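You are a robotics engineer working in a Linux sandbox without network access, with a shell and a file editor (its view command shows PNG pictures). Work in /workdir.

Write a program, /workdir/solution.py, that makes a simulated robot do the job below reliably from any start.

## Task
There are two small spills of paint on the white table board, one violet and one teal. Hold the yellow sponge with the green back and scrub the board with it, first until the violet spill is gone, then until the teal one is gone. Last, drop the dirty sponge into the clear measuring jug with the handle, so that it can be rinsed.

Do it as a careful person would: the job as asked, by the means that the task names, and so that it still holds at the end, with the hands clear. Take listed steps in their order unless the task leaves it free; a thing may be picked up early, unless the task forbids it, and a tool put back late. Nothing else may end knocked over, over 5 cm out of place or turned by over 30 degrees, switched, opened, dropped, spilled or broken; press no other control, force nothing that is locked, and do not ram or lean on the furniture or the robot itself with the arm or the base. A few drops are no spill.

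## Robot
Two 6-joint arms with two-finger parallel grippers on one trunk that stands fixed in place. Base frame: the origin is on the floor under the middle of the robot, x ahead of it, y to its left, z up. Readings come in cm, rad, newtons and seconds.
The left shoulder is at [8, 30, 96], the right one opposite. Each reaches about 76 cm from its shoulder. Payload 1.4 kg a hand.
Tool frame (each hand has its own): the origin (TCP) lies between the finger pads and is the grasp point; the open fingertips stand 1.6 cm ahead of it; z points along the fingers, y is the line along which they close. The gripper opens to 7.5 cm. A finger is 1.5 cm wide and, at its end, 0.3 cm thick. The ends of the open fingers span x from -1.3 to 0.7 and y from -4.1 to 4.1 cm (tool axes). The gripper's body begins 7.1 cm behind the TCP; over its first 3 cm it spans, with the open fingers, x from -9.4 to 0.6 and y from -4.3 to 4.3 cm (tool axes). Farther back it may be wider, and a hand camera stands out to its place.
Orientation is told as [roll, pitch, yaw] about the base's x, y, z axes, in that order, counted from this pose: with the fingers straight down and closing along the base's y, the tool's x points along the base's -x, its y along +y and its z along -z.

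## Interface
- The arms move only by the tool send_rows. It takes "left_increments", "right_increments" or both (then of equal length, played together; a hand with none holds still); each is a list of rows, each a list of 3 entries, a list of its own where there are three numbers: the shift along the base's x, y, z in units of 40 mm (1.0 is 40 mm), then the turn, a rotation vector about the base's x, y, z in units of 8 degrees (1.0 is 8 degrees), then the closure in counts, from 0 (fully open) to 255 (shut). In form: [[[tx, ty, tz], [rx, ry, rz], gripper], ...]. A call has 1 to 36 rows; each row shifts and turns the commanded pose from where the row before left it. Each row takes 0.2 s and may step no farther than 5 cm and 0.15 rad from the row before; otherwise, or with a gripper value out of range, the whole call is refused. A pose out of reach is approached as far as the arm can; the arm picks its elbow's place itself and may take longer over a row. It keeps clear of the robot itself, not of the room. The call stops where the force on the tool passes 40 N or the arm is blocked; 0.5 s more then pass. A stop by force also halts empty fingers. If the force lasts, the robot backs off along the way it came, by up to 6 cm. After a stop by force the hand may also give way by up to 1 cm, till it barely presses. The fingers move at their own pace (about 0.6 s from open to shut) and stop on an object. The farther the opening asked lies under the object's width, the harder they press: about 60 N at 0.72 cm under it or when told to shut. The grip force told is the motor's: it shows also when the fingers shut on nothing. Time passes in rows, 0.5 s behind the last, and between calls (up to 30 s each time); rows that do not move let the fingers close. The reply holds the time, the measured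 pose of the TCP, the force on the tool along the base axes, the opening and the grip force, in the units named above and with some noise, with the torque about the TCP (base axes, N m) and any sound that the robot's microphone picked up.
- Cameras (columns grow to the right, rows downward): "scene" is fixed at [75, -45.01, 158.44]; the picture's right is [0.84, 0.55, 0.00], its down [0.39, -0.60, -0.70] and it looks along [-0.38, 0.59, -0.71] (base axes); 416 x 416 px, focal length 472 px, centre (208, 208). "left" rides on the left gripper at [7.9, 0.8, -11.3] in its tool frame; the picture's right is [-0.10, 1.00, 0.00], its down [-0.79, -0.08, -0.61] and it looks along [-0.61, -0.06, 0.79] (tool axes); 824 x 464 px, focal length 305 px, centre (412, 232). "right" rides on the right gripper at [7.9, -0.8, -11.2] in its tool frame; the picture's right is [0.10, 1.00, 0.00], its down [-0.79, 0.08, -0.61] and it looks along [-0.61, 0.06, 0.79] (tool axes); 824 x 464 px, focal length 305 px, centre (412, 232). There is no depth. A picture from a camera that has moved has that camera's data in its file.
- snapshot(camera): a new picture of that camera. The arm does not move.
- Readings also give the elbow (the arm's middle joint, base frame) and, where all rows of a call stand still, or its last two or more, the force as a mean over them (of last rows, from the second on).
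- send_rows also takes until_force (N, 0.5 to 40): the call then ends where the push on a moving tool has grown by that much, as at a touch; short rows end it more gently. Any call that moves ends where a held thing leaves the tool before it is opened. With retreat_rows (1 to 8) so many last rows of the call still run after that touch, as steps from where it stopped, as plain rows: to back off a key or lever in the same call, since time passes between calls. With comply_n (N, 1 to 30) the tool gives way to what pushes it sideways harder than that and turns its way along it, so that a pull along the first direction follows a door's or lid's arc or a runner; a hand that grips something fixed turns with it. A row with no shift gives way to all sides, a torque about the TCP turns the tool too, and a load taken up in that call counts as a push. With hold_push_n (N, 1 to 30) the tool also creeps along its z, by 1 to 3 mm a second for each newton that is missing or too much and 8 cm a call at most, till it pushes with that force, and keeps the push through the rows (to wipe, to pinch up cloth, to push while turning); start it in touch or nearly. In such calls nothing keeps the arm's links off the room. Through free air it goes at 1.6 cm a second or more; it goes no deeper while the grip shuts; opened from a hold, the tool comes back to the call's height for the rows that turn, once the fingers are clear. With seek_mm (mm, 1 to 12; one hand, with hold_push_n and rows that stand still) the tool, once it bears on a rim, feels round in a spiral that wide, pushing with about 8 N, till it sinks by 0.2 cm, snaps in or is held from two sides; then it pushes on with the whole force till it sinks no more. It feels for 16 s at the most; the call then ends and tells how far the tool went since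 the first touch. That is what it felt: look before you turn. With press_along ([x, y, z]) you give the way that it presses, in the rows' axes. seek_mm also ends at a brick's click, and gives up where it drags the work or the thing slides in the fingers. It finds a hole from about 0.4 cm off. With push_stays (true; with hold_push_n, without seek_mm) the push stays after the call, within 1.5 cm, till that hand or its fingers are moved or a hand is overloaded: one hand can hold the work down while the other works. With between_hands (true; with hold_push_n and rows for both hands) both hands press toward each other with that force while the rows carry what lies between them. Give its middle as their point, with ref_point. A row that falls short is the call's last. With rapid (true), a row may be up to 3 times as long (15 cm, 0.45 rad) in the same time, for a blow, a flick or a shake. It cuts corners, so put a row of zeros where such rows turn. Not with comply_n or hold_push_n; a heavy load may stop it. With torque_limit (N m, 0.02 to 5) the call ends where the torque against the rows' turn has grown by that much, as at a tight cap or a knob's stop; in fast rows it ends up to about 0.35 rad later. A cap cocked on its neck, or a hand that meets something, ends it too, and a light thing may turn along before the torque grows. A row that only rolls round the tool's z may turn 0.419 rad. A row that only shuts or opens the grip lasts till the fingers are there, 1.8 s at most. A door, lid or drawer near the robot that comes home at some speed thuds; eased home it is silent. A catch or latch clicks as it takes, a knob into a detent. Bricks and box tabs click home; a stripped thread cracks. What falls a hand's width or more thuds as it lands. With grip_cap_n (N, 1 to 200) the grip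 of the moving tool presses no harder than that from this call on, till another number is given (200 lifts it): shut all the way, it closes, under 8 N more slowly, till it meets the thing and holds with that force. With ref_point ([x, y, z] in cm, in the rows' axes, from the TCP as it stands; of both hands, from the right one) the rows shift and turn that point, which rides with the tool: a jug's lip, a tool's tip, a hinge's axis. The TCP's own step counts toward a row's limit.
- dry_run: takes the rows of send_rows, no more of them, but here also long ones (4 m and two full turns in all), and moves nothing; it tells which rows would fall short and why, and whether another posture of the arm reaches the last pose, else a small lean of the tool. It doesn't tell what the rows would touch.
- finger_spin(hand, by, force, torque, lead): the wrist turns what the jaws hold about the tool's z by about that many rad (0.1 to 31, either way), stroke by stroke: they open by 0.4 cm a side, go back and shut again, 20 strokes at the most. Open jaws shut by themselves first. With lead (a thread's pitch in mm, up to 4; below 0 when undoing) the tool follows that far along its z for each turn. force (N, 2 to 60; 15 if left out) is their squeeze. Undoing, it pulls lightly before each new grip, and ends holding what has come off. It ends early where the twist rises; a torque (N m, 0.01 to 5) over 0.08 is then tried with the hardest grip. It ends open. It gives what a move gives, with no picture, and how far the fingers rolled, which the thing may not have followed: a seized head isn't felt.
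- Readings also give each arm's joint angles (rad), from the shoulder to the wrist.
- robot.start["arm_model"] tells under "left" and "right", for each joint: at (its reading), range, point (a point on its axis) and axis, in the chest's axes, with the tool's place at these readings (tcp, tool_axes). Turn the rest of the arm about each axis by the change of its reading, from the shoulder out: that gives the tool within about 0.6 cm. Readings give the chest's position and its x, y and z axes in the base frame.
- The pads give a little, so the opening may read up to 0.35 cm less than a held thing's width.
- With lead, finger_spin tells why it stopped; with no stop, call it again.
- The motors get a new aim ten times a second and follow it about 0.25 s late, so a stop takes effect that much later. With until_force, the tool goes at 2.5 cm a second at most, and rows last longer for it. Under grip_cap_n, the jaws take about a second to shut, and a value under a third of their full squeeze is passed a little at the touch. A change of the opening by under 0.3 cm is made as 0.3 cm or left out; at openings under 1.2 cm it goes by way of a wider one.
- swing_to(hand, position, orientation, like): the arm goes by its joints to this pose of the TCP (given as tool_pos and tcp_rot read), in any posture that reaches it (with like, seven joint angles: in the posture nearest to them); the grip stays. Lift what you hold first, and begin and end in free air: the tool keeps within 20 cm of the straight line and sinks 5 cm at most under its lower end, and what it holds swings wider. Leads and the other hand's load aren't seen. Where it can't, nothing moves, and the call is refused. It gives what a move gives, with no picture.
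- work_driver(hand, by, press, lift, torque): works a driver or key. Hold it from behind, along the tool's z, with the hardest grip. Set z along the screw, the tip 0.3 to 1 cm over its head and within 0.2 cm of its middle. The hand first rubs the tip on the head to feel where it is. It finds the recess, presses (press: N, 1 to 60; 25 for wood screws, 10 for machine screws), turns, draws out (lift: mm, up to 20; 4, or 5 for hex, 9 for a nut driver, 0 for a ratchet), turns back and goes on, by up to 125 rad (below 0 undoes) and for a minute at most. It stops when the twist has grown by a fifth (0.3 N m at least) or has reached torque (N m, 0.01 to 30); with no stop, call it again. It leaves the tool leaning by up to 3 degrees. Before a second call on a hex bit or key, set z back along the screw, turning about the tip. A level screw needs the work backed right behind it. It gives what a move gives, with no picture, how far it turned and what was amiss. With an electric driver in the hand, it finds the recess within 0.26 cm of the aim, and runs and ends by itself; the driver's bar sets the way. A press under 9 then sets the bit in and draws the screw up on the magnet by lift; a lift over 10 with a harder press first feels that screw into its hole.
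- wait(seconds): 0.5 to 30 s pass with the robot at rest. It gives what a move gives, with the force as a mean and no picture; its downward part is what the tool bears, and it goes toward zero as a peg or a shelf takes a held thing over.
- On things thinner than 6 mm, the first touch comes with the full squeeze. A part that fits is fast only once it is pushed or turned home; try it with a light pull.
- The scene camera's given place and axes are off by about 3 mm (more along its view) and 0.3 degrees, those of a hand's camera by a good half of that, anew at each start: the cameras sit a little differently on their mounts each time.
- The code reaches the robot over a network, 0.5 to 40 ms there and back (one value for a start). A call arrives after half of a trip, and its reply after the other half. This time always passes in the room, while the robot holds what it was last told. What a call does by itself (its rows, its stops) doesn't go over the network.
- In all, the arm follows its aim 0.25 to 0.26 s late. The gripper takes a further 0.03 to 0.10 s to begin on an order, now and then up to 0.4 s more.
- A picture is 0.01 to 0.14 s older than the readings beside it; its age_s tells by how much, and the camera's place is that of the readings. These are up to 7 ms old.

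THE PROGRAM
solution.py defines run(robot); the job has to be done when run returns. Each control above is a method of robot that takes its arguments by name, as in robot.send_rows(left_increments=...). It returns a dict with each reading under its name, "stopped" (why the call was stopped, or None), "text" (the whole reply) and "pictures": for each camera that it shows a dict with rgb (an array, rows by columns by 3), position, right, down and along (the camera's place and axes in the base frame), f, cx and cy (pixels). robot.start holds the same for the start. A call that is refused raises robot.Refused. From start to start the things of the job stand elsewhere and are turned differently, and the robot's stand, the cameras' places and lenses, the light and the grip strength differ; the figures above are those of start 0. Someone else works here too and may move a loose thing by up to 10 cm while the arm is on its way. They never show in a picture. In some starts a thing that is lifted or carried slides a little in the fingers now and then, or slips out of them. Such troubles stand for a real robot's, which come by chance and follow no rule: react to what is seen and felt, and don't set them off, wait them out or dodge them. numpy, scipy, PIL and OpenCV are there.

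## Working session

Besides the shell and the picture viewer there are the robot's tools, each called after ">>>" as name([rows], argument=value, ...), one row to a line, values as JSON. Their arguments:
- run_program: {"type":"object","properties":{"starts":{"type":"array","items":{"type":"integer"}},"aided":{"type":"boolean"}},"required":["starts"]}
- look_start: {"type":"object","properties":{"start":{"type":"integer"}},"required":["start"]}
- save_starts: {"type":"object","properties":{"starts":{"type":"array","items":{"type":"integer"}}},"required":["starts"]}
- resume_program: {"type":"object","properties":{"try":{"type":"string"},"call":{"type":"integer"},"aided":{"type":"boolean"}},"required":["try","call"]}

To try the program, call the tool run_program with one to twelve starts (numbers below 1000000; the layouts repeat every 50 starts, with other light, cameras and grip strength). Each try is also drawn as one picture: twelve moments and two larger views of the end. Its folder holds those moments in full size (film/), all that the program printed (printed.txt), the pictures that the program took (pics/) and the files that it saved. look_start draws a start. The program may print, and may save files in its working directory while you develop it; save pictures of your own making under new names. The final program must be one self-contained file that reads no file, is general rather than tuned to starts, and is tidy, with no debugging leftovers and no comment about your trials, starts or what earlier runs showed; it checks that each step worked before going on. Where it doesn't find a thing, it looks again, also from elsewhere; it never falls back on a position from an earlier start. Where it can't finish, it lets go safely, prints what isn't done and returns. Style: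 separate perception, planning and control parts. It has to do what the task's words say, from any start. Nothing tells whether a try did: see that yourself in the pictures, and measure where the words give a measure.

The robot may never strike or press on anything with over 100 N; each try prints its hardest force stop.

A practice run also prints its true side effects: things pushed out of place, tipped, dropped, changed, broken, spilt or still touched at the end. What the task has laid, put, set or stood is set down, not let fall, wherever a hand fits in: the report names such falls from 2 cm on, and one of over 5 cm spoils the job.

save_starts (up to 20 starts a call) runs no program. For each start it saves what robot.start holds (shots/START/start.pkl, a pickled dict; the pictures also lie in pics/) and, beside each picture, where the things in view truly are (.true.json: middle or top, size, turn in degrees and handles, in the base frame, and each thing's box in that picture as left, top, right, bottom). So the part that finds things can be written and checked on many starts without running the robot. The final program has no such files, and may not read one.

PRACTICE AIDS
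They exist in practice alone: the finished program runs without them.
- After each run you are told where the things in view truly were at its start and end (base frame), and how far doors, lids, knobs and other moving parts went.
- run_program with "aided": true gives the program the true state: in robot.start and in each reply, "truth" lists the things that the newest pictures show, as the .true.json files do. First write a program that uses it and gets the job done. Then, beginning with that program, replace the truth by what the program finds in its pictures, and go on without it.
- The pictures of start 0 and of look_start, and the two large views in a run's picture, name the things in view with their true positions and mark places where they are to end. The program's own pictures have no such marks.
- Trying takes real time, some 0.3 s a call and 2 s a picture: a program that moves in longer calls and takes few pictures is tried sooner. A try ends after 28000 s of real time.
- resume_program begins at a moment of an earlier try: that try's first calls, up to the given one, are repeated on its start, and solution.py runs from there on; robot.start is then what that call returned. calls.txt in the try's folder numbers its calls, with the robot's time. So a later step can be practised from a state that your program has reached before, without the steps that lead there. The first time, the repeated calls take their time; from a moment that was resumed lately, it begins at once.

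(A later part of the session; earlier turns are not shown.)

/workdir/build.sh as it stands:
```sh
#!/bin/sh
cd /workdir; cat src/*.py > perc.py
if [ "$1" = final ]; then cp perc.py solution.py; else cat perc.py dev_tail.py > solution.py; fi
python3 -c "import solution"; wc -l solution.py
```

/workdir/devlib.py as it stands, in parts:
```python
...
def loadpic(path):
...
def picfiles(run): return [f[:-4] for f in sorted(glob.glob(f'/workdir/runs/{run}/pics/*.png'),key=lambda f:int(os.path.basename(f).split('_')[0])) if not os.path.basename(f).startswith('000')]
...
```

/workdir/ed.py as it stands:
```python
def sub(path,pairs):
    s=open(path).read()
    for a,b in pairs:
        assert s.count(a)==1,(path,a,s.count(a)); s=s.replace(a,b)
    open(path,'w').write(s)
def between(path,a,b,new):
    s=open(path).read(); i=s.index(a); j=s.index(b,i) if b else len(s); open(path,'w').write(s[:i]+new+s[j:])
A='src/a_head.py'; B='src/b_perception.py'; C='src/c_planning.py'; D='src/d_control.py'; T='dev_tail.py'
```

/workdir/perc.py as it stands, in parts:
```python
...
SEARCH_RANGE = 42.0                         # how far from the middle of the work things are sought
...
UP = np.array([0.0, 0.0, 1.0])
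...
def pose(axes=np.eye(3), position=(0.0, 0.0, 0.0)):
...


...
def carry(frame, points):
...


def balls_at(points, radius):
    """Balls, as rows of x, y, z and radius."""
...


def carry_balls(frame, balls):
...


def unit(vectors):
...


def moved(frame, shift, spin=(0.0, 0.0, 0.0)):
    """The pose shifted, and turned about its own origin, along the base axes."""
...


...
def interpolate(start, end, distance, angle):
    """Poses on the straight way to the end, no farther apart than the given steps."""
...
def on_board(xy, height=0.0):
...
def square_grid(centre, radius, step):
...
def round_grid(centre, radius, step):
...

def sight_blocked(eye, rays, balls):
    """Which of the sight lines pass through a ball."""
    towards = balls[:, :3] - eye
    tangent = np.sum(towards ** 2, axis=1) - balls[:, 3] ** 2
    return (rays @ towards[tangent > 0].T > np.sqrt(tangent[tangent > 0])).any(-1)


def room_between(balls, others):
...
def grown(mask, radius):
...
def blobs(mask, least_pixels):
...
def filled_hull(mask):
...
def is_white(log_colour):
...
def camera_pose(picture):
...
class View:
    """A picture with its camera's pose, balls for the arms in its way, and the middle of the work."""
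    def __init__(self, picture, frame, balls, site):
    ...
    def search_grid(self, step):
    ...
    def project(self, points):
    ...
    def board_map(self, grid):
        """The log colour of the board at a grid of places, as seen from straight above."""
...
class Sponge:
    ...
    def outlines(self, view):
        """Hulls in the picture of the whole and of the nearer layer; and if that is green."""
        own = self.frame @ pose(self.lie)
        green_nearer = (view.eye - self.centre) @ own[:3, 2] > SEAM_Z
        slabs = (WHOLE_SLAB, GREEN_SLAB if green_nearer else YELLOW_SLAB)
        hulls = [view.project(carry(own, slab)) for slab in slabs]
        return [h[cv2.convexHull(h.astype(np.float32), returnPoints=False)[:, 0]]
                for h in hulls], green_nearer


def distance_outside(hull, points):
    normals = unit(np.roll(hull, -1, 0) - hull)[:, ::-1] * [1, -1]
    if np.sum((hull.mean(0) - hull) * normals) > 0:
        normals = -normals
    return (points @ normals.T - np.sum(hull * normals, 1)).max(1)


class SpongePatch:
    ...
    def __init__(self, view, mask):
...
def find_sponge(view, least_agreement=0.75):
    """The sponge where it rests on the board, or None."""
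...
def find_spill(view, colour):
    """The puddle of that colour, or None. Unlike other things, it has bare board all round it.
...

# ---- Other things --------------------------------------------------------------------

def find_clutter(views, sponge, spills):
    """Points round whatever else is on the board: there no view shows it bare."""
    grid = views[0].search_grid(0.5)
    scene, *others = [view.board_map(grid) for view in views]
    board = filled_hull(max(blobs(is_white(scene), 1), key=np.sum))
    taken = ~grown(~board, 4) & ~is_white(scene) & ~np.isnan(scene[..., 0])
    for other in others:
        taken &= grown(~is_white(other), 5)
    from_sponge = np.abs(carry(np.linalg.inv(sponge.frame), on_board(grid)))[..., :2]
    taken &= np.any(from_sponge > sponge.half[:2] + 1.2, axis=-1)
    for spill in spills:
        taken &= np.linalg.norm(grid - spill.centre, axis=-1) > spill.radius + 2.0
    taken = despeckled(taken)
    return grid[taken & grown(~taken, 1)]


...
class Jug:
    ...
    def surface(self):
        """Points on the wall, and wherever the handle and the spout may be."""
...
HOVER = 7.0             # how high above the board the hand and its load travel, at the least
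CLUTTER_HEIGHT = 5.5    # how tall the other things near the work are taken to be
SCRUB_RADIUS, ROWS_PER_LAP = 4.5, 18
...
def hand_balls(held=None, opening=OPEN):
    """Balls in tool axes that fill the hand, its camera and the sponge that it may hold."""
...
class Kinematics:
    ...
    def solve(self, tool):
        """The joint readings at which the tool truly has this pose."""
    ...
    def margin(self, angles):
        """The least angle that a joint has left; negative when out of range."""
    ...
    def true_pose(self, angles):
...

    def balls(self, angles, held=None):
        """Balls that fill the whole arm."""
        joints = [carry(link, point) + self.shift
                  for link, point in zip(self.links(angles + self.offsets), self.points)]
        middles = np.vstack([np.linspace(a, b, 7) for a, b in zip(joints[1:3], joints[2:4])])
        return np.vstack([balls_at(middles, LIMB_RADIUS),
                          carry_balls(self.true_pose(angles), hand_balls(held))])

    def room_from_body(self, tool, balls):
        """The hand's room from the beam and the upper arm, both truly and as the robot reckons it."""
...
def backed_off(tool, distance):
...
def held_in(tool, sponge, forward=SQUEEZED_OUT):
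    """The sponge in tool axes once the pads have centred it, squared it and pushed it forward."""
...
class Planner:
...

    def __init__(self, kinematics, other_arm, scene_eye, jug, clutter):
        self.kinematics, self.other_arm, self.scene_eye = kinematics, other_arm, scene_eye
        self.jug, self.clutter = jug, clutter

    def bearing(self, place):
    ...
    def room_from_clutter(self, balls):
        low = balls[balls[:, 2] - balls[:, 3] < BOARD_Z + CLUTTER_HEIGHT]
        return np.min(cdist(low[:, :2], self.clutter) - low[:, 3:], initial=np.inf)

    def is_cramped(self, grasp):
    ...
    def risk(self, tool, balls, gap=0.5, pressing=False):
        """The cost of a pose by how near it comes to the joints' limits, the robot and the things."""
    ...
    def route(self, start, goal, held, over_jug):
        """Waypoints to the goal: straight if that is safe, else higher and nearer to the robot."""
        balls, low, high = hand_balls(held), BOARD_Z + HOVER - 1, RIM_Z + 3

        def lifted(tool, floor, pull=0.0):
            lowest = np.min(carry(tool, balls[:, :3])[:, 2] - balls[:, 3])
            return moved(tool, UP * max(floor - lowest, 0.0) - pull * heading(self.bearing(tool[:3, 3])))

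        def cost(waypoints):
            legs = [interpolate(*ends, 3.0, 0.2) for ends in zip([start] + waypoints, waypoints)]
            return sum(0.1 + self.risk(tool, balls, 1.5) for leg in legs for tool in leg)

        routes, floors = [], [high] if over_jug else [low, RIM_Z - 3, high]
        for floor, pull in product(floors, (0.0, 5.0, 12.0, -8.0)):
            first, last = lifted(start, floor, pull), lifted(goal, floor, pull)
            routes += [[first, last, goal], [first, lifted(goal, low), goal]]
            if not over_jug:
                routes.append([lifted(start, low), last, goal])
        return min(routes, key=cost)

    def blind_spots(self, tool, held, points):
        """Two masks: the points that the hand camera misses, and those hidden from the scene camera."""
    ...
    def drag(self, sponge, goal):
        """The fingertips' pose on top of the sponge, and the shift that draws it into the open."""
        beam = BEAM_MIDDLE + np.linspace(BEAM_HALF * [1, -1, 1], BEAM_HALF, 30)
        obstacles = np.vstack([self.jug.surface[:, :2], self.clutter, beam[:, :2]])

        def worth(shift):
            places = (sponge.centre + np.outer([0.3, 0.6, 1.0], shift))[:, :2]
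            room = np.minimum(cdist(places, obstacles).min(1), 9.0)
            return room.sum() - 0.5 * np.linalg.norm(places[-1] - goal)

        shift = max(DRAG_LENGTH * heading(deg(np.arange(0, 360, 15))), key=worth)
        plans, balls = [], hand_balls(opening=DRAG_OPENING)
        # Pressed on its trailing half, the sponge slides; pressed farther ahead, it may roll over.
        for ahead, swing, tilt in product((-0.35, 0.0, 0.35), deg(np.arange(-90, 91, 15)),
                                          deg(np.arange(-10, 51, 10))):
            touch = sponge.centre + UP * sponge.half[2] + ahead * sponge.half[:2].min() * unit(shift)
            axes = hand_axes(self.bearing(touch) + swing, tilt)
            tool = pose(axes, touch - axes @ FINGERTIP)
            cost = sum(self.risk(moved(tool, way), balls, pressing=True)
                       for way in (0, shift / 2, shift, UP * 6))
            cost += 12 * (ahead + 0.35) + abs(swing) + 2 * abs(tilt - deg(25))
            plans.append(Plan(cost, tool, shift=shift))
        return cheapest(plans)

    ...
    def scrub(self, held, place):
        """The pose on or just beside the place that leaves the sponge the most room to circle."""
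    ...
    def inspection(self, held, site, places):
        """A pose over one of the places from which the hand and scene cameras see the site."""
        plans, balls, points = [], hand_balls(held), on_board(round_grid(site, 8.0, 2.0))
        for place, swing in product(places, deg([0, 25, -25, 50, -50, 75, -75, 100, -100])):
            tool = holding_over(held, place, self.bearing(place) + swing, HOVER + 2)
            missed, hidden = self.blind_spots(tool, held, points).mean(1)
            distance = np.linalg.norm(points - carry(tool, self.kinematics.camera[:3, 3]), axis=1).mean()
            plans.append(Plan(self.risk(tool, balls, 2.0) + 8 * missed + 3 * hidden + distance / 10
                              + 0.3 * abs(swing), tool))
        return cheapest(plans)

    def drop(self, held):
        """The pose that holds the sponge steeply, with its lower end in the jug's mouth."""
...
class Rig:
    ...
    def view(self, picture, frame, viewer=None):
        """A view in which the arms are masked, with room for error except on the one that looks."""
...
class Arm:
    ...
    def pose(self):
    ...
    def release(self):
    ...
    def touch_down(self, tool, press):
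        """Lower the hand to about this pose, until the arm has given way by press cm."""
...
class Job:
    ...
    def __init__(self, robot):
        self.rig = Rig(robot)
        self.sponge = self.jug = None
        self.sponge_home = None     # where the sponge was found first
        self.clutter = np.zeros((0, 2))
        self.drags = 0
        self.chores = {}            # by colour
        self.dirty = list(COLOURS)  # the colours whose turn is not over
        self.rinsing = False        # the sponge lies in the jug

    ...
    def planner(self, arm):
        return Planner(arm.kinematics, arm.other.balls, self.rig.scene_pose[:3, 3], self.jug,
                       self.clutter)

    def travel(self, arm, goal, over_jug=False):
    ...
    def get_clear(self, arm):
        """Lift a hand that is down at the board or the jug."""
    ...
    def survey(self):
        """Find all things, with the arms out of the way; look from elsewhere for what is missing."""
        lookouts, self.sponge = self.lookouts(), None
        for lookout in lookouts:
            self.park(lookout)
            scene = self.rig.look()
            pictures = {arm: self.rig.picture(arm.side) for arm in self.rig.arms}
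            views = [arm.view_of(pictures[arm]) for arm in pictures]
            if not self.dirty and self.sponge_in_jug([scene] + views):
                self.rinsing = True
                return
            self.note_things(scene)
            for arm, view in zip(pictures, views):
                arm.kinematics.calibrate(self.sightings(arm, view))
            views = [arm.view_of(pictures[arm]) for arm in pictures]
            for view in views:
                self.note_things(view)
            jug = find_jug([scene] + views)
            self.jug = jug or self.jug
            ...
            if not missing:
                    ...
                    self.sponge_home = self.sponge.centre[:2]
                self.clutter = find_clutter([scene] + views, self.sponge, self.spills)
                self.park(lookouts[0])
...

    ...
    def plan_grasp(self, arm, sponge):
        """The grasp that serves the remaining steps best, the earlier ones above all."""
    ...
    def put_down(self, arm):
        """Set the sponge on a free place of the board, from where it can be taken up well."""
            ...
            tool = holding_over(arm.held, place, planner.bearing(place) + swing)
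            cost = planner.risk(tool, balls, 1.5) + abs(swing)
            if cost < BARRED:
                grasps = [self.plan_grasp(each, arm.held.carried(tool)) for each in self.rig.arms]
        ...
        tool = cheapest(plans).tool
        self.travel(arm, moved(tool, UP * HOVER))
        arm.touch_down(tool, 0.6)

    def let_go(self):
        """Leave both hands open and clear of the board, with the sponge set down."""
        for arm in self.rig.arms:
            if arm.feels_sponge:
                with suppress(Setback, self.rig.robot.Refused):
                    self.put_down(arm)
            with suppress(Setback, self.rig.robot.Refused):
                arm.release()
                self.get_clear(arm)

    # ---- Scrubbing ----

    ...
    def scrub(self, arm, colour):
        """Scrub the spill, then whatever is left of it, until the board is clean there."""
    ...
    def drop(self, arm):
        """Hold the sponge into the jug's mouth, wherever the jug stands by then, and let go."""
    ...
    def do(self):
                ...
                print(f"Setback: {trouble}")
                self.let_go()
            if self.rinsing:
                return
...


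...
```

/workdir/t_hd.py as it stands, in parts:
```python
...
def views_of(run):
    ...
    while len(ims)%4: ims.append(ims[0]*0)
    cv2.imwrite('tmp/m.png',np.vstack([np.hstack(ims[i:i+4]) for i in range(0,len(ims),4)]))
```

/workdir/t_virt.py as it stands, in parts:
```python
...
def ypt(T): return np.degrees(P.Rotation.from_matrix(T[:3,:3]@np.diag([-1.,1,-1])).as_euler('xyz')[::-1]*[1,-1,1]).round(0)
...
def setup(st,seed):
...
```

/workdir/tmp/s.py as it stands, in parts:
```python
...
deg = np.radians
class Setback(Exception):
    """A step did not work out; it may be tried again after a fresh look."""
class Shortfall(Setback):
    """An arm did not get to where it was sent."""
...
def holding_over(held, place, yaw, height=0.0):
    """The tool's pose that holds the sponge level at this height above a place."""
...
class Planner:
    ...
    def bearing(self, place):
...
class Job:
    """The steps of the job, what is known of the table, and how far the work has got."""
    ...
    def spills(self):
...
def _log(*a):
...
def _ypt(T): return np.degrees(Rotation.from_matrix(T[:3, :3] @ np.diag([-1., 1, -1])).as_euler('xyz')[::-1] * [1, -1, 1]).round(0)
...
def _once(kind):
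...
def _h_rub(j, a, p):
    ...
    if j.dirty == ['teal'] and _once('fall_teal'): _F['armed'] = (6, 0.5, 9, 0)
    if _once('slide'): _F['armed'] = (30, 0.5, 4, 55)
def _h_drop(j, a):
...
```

```bash
cd /workdir && python3 - <<'E'
from ed import *
sub(A,[('''def sight_blocked(eye, rays, balls):''','''def hull_of(points):
    return points[cv2.convexHull(points.astype(np.float32), returnPoints=False)[:, 0]]


def distance_outside(hull, points):
    normals = unit(np.roll(hull, -1, 0) - hull)[:, ::-1] * [1, -1]
    if np.sum((hull.mean(0) - hull) * normals) > 0:
        normals = -normals
    return (points @ normals.T - np.sum(hull * normals, 1)).max(-1)


def sight_blocked(eye, rays, balls):''')])
sub(B,[('''        hulls = [view.project(carry(own, slab)) for slab in slabs]
        return [h[cv2.convexHull(h.astype(np.float32), returnPoints=False)[:, 0]]
                for h in hulls], green_nearer


def distance_outside(hull, points):
    normals = unit(np.roll(hull, -1, 0) - hull)[:, ::-1] * [1, -1]
    if np.sum((hull.mean(0) - hull) * normals) > 0:
        normals = -normals
    return (points @ normals.T - np.sum(hull * normals, 1)).max(1)
''','''        return [hull_of(view.project(carry(own, slab))) for slab in slabs], green_nearer
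'''),
('''# ---- Other things --------------------------------------------------------------------

def find_clutter(views, sponge, spills):
    """Points round whatever else is on the board: there no view shows it bare."""
    grid = views[0].search_grid(0.5)
    scene, *others = [view.board_map(grid) for view in views]
    board = filled_hull(max(blobs(is_white(scene), 1), key=np.sum))
    taken = ~grown(~board, 4) & ~is_white(scene) & ~np.isnan(scene[..., 0])
''','''# ---- The board and the other things on it --------------------------------------------

@dataclass(frozen=True)
class Board:
    outline: np.ndarray     # as far as it is seen
    clutter: np.ndarray     # points round whatever else is on it


def find_board(views, sponge, spills):
    """The board as the first view shows it. Other things are where no view shows it bare."""
    grid = views[0].search_grid(0.5)
    scene, *others = [view.board_map(grid) for view in views]
    outline = hull_of(grid[max(blobs(is_white(scene), 1), key=np.sum)])
    taken = (distance_outside(outline, grid) < -2.0) & ~is_white(scene) & ~np.isnan(scene[..., 0])
'''),
("    return grid[taken & grown(~taken, 1)]\n","    return Board(outline, grid[taken & grown(~taken, 1)])\n")])
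sub(C,[('''    def __init__(self, kinematics, other_arm, scene_eye, jug, clutter):
        self.kinematics, self.other_arm, self.scene_eye = kinematics, other_arm, scene_eye
        self.jug, self.clutter = jug, clutter
''','''    def __init__(self, kinematics, other_arm, scene_eye, jug, board):
        self.kinematics, self.other_arm, self.scene_eye = kinematics, other_arm, scene_eye
        self.jug, self.board = jug, board
'''),
('''cdist(low[:, :2], self.clutter) - low[:, 3:], initial=np.inf)
''','''cdist(low[:, :2], self.board.clutter) - low[:, 3:], initial=np.inf)

    def overhang(self, tool):
        """By how much the hand is too near the board's edge for a sponge that slips to stay on it."""
        return max(distance_outside(self.board.outline, tool[:2, 3]) + EDGE_MARGIN, 0.0)
'''),
("self.jug.surface[:, :2], self.clutter, beam","self.jug.surface[:, :2], self.board.clutter, beam"),
('''        def cost(waypoints):
            legs = [interpolate(*ends, 3.0, 0.2) for ends in zip([start] + waypoints, waypoints)]
            return sum(0.1 + self.risk(tool, balls, 1.5) for leg in legs for tool in leg)
''','''        def cost(waypoints):
            legs = [interpolate(*ends, 3.0, 0.2) for ends in zip([start] + waypoints, waypoints)]
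            return sum(0.1 + self.risk(tool, balls, 1.5) + 0.15 * (held is not None) * self.overhang(tool)
                       for leg in legs for tool in leg)
'''),
('''            routes += [[first, last, goal], [first, lifted(goal, low), goal]]
''','''            middle = lifted(self.kinematics.halfway(first, last), floor)
            routes += [[first, middle, last, goal], [first, lifted(goal, low), goal]]
'''),
('''    def balls(self, angles, held=None):
''','''    def halfway(self, first, last):
        """The pose between two others. The wrist cannot always turn the shorter way round."""
        turned = self.true_pose((self.solve(first) + self.solve(last)) / 2)
        return pose(turned[:3, :3], (first[:3, 3] + last[:3, 3]) / 2)

    def balls(self, angles, held=None):
'''),
('''                              + 0.3 * abs(swing), tool))''','''                              + 0.3 * abs(swing) + 0.6 * self.overhang(tool), tool))'''),
('''CLUTTER_HEIGHT = 5.5 ''','''EDGE_MARGIN = 7.0       # how far inside the board's edge the sponge is best carried
CLUTTER_HEIGHT = 5.5 ''')])
sub(D,[("        self.clutter = np.zeros((0, 2))\n","        self.board = Board(hull_of(round_grid(self.rig.site, SEARCH_RANGE, 6.0)), np.zeros((0, 2)))\n"),
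('''self.rig.scene_pose[:3, 3], self.jug,
                       self.clutter)''','''self.rig.scene_pose[:3, 3], self.jug, self.board)'''),
("self.clutter = find_clutter(","self.board = find_board("),
('''        self.travel(arm, moved(tool, UP * HOVER))
        arm.touch_down(tool, 0.6)

    def let_go(self):
        """Leave both hands open and clear of the board, with the sponge set down."""
        for arm in self.rig.arms:
            if arm.feels_sponge:
                with suppress(Setback, self.rig.robot.Refused):
                    self.put_down(arm)
            with suppress(Setback, self.rig.robot.Refused):
                arm.release()
                self.get_clear(arm)
''','''        self.travel(arm, moved(tool, UP * HOVER))
        with suppress(Setback):
            arm.touch_down(tool, 0.6)

    def let_go(self, arm):
        """Leave the hand open and clear of the board. It opens only once the sponge is set down."""
        for _ in range(3):
            with suppress(Setback, self.rig.robot.Refused):
                if arm.feels_sponge:
                    self.put_down(arm)
                arm.release()
                self.get_clear(arm)
                return
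'''),
('''                self.let_go()
''','''                for arm in self.rig.arms:
                    self.let_go(arm)
''')])
E
./build.sh; awk 'length>106 {print FILENAME": "FNR}' src/*.py
sed -i 's/J.clutter=B(\(.*\))$/J.board=P.Board(B([(27,-55),(95,-55),(95,70),(27,70)]),B(\1))/' t_virt.py; grep -n 'J.board' t_virt.py
cat > t_bd.py <<'E'
import perc as P, sys
from devlib import *
from t_hd import views_of, mk
import types
ims=[]
for run in sys.argv[1:]:
    V=views_of(run); F=picfiles(run); p=loadpic(F[1]); f=P.camera_pose(p); along,eye=f[:3,2:].T; site=(eye+along*(96-eye[2])/along[2])[:2]
    vs=[P.View(loadpic(F[k]),*V[n],site) for k,n in enumerate(['1_scene','2_right','3_left'],1)]
    sp=P.find_sponge(vs[0]); spills=[s for s in (P.find_spill(vs[0],c) for c in P.COLOURS) if s]
    b=P.find_board(vs,sp,spills); im=vs[0].rgb[:,:,::-1].copy()
    cv2.polylines(im,[vs[0].project(P.on_board(b.outline)).astype(np.int32)],True,(0,0,255),1)
    for q in vs[0].project(P.on_board(b.clutter)): cv2.circle(im,tuple(q.astype(int).tolist()),1,(255,0,0),-1)
    g=P.square_grid(site,42,1.0); d=P.distance_outside(b.outline,g)
    for q in vs[0].project(P.on_board(g[np.abs(d+7)<.4])): cv2.circle(im,tuple(q.astype(int).tolist()),1,(0,200,0),-1)
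    cv2.putText(im,run[9:],(5,20),0,.7,(0,0,255),2); ims.append(im)
while len(ims)%4: ims.append(ims[0]*0)
cv2.imwrite('tmp/m.png',np.vstack([np.hstack(ims[i:i+4]) for i in range(0,len(ims),4)]))
E
python3 -W ignore t_bd.py $(cd runs; ls -d 029_*)
```

```text
1713 solution.py
16:    J.board=P.Board(B([(27,-55),(95,-55),(95,70),(27,70)]),B([(x,y) for x in(52,55) for y in np.arange(-41,-0.9,1)]))
```

View /workdir/tmp/m.png

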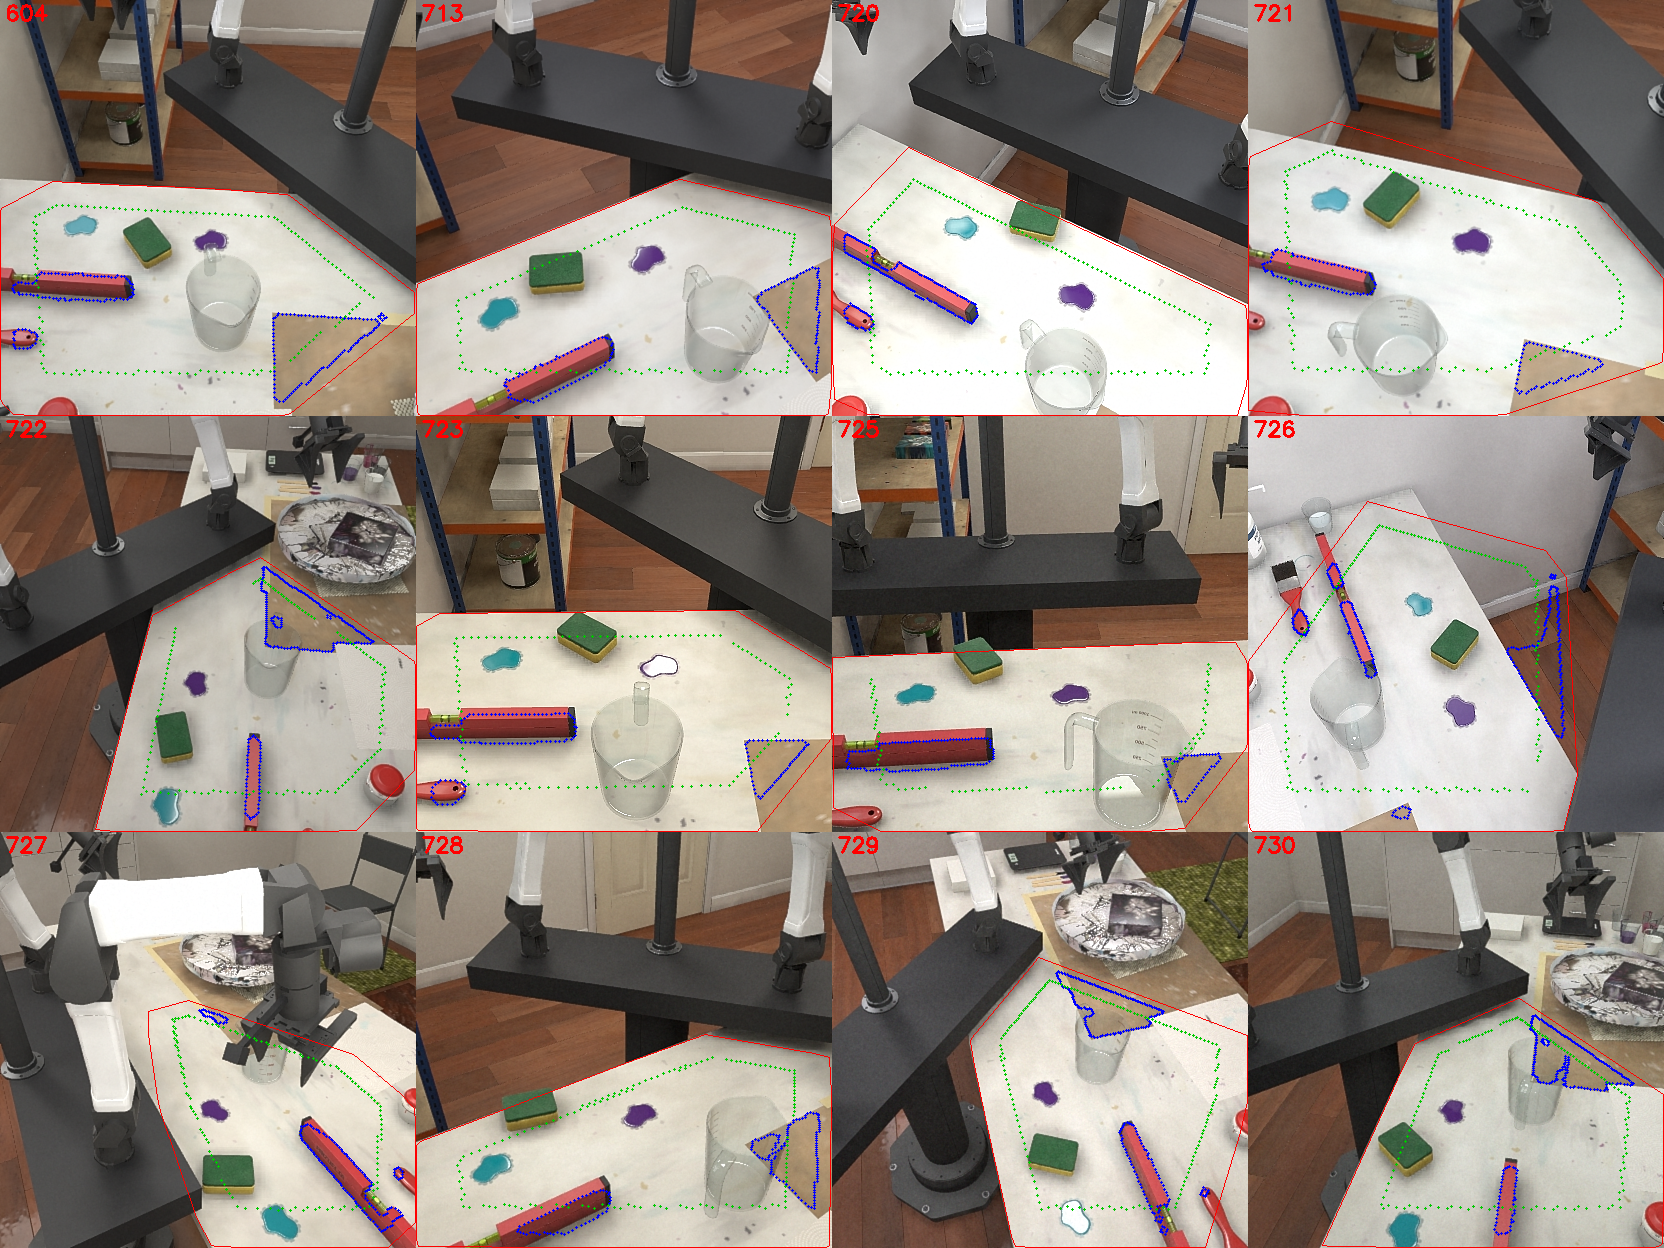

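```bash
cd /workdir && python3 - <<'E'
from ed import *
sub(C,[('''            room = np.minimum(cdist(places, obstacles).min(1), 9.0)
            return room.sum() - 0.5 * np.linalg.norm(places[-1] - goal)
''','''            room = np.minimum(cdist(places, obstacles).min(1),
                              -1.5 * distance_outside(self.board.outline, places))
            return np.minimum(room, 9.0).sum() - 0.5 * np.linalg.norm(places[-1] - goal)
''')])
sub(D,[("            cost = planner.risk(tool, balls, 1.5) + abs(swing)\n","            cost = planner.risk(tool, balls, 1.5) + abs(swing) + 0.3 * planner.overhang(tool)\n")])
E
./build.sh; cat > t_rt.py <<'E'
import t_virt as V, perc as P, numpy as np, time
from multiprocessing import Pool
def one(a):
    st,seed=a; J=V.setup(st,seed); rng=np.random.default_rng(seed+99)
    plans={arm:J.plan_grasp(arm,J.sponge) for arm in J.rig.arms}
    arm=min(plans,key=lambda k:plans[k].cost); p=plans[arm]; pl=J.planner(arm)
    if pl.is_cramped(p): return None
    held=P.held_in(p.tool,p.sponge); seq=[('grasp',P.moved(p.tool,P.UP*8))]; oh=[]
    for s in J.spills:
        site=s.centre; ends=[J.sponge_home,J.jug.axis,arm.kinematics.base[:2]]+[x.centre for x in J.spills]
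        places=[site+k*P.unit(e-site) for e in ends for k in(12,16,20) if k<np.linalg.norm(e-site)+3]; i=pl.inspection(held,site,places); sc=pl.scrub(held,site)
        if i.cost>=1000 or sc.cost>=1000: return None
        oh.append((pl.overhang(i.tool),*pl.blind_spots(i.tool,held,P.on_board(P.round_grid(site,8.0,2.0))).mean(1)))
        seq+=[('insp',i.tool),('rub',P.moved(sc.tool,P.UP*7)),('insp',i.tool)]
    d=pl.drop(held)
    if d.cost<1000: seq.append(('drop',P.backed_off(P.moved(d.tool,P.UP*10),4)))
    bad=[]; T=0; mo=0
    for (n0,a0),(n1,a1) in zip(seq,seq[1:]):
        t=time.time(); w=pl.route(a0,a1,held,n1=='drop'); T=max(T,time.time()-t)
        ps=[q for e in zip([a0]+w,w) for q in P.interpolate(*e,2.,.1)]
        m=min(pl.kinematics.margin(pl.kinematics.solve(q)) for q in ps); r=max(pl.risk(q,P.hand_balls(held),0.3) for q in ps); mo=max(mo,max(pl.overhang(q) for q in ps))
        if r>=1000: bad.append((n0,n1,round(m,2),round(r)))
    return st,seed,np.array(oh),round(mo,1),round(T,1),bad
if __name__=='__main__':
    ST=[(0,0,0),(5,15,0),(10,35,0),(10,45,0),(5,35,45),(5,45,45),(10,40,45),(15,45,45)]
    R=[r for r in Pool(2).map(one,[(s,k) for s in ST for k in range(5)],1) if r]
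    np.set_printoptions(precision=2)
    for s in ST:
        r=[x for x in R if x[0]==s]
        if r: print(s,len(r),'insp overhang/missed/hidden max',np.max([x[2] for x in r],0).ravel(),'route overhang',[x[3] for x in r],'T',max(x[4] for x in r),[x[5] for x in r if x[5]])
E
time python3 -W ignore t_rt.py
```

```text
1714 solution.py
(0, 0, 0) 5 insp overhang/missed/hidden max [0.   0.04 0.   0.   0.04 0.12] route overhang [0, np.float64(0.5), 0, np.float64(3.1), 0] T 0.5 []
(5, 15, 0) 5 insp overhang/missed/hidden max [0.   0.02 0.02 0.   0.04 0.04] route overhang [0, np.float64(0.5), 0, np.float64(2.4), 0] T 0.9 []
(10, 35, 0) 5 insp overhang/missed/hidden max [0.   0.06 0.14 0.   0.02 0.06] route overhang [0, 0, 0, np.float64(2.8), 0] T 0.7 [[('grasp', 'insp', np.float64(0.56), 3402)]]
(10, 45, 0) 5 insp overhang/missed/hidden max [0.   0.02 0.04 0.   0.02 0.06] route overhang [0, np.float64(0.5), np.float64(0.2), np.float64(3.2), 0] T 0.8 []
(5, 35, 45) 5 insp overhang/missed/hidden max [6.   0.18 0.   6.82 0.14 0.  ] route overhang [0, np.float64(0.5), np.float64(1.3), np.float64(2.6), np.float64(6.8)] T 1.1 [[('insp', 'rub', np.float64(-0.08), 1262)]]
(5, 45, 45) 4 insp overhang/missed/hidden max [0.   0.12 0.1  0.   0.04 0.  ] route overhang [0, np.float64(0.5), np.float64(1.3), np.float64(2.4)] T 0.3 []
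(10, 40, 45) 5 insp overhang/missed/hidden max [0.   0.08 0.1  0.   0.04 0.  ] route overhang [0, np.float64(0.5), np.float64(1.3), np.float64(2.7), 0] T 0.7 []
(15, 45, 45) 5 insp overhang/missed/hidden max [0.   0.02 0.   0.   0.06 0.08] route overhang [0, np.float64(0.5), 0, np.float64(2.5), 0] T 0.4 []
real	1m17.493s
user	1m59.909s
sys	0m0.162s
```

```bash
cd /workdir && cat > t_rt2.py <<'E'
import t_virt as V, perc as P, numpy as np
np.set_printoptions(precision=1,suppress=True,linewidth=170)
for st in ((10,35,0),(5,35,45)):
  for seed in range(5):
    J=V.setup(st,seed)
    plans={arm:J.plan_grasp(arm,J.sponge) for arm in J.rig.arms}
    arm=min(plans,key=lambda k:plans[k].cost); p=plans[arm]; pl=J.planner(arm)
    held=P.held_in(p.tool,p.sponge); seq=[('grasp',P.moved(p.tool,P.UP*8))]
    for s in J.spills:
        site=s.centre; ends=[J.sponge_home,J.jug.axis,arm.kinematics.base[:2]]+[x.centre for x in J.spills]
        places=[site+k*P.unit(e-site) for e in ends for k in(12,16,20) if k<np.linalg.norm(e-site)+3]; i=pl.inspection(held,site,places); sc=pl.scrub(held,site)
        seq+=[('insp',i.tool),('rub',P.moved(sc.tool,P.UP*7))]
    for (n0,a0),(n1,a1) in zip(seq,seq[1:]):
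        w=pl.route(a0,a1,held,False); ps=[q for e in zip([a0]+w,w) for q in P.interpolate(*e,2.,.1)]
        if max(pl.risk(q,P.hand_balls(held),0.3) for q in ps)>=1000:
            print(st,seed,arm.side,n0,n1,'jug',J.jug.axis,[(q[:3,3],V.ypt(q)) for q in [a0]+w])
            for q in ps:
                r=pl.risk(q,P.hand_balls(held),0.3)
                if r>=1000: print('   ',q[:3,3],V.ypt(q),round(r),'body %.1f'%pl.kinematics.room_from_body(q,P.hand_balls(held)),'jug %.1f'%P.room_between(P.carry_balls(q,P.hand_balls(held)),P.balls_at(J.jug.surface,0.)),np.degrees(pl.kinematics.solve(q)))
E
python3 -W ignore t_rt2.py | sed 's/array//g' | cut -c1-330
```

```text
(10, 35, 0) 3 right grasp insp jug [ 53.6 -23.1] [(([ 19.9, -38.6,  86.4]), ([17., -3., -0.])), (([ 26.7, -42.8,  86.4]), ([17., -3., -0.])), (([ 28.6, -42.2,  88. ]), ([-3., -3., -0.])), (([ 28.6, -42.2,  88. ]), ([-3., -3., -0.]))]
    [ 21.2 -39.5  86.4] [17. -3. -0.] 3402 body -1.8 jug 19.0 [-21.4  -4.4 137.   49.8  91.9 -38.3]
    [ 22.6 -40.3  86.4] [17. -3. -0.] 2315 body -0.4 jug 18.4 [-22.1  -0.9 133.7  49.6  91.9 -39. ]
(5, 35, 45) 4 right insp rub jug [65.3 20.6] [(([ 47.5, -16.1,  88. ]), ([94., 11.,  0.])), (([ 47.5, -16.1,  88. ]), ([94., 11.,  0.])), (([ 50.2, -15.1,  86. ]), ([19., 11.,  0.])), (([ 54.9, -13.5,  86. ]), ([19., 11.,  0.]))]
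    [ 54.9 -13.5  86. ] [19. 11.  0.] 1262 body 9.4 jug 22.5 [18.6 70.3 20.7 78.1 90.  -0. ]
```

```bash
cd /workdir && python3 - <<'E'
s=open('faults.py').read()
s=s.replace("""    if _once('slide')""","""    if _once('turn'):
        pl = j.planner(a); place = (j.sponge_home + j.spills[1].centre) / 2
        for sw in (100, -100, 100):
            t = holding_over(a.held, place, pl.bearing(place) + deg(sw), 12)
            _log('TURN', sw, round(pl.risk(t, hand_balls(a.held)), 1)); j.travel(a, t); _log('TURNED', _ypt(a.pose), _ypt(t))
        tr = Job.travel
        def bad(jj, arm, goal, over_jug=False):
            Job.travel = tr; raise Shortfall('injected shortfall')
        Job.travel = bad
        raise Setback('injected setback')
    if _once('slide')""").replace("_F['armed'] = (30, 0.5, 4, 55)","_F['armed'] = (18, 0.5, 4, 55)")
open('faults.py','w').write(s)
E
./build.sh && (cat solution.py; echo; echo "_KINDS = ['fall_low', 'turn', 'slide', 'fall_high', 'turn', 'sponge']; _SKIP = False"; cat faults.py) > tmp/s.py && cp tmp/s.py solution.py && python3 -c "import solution"
```

```text
1714 solution.py
```

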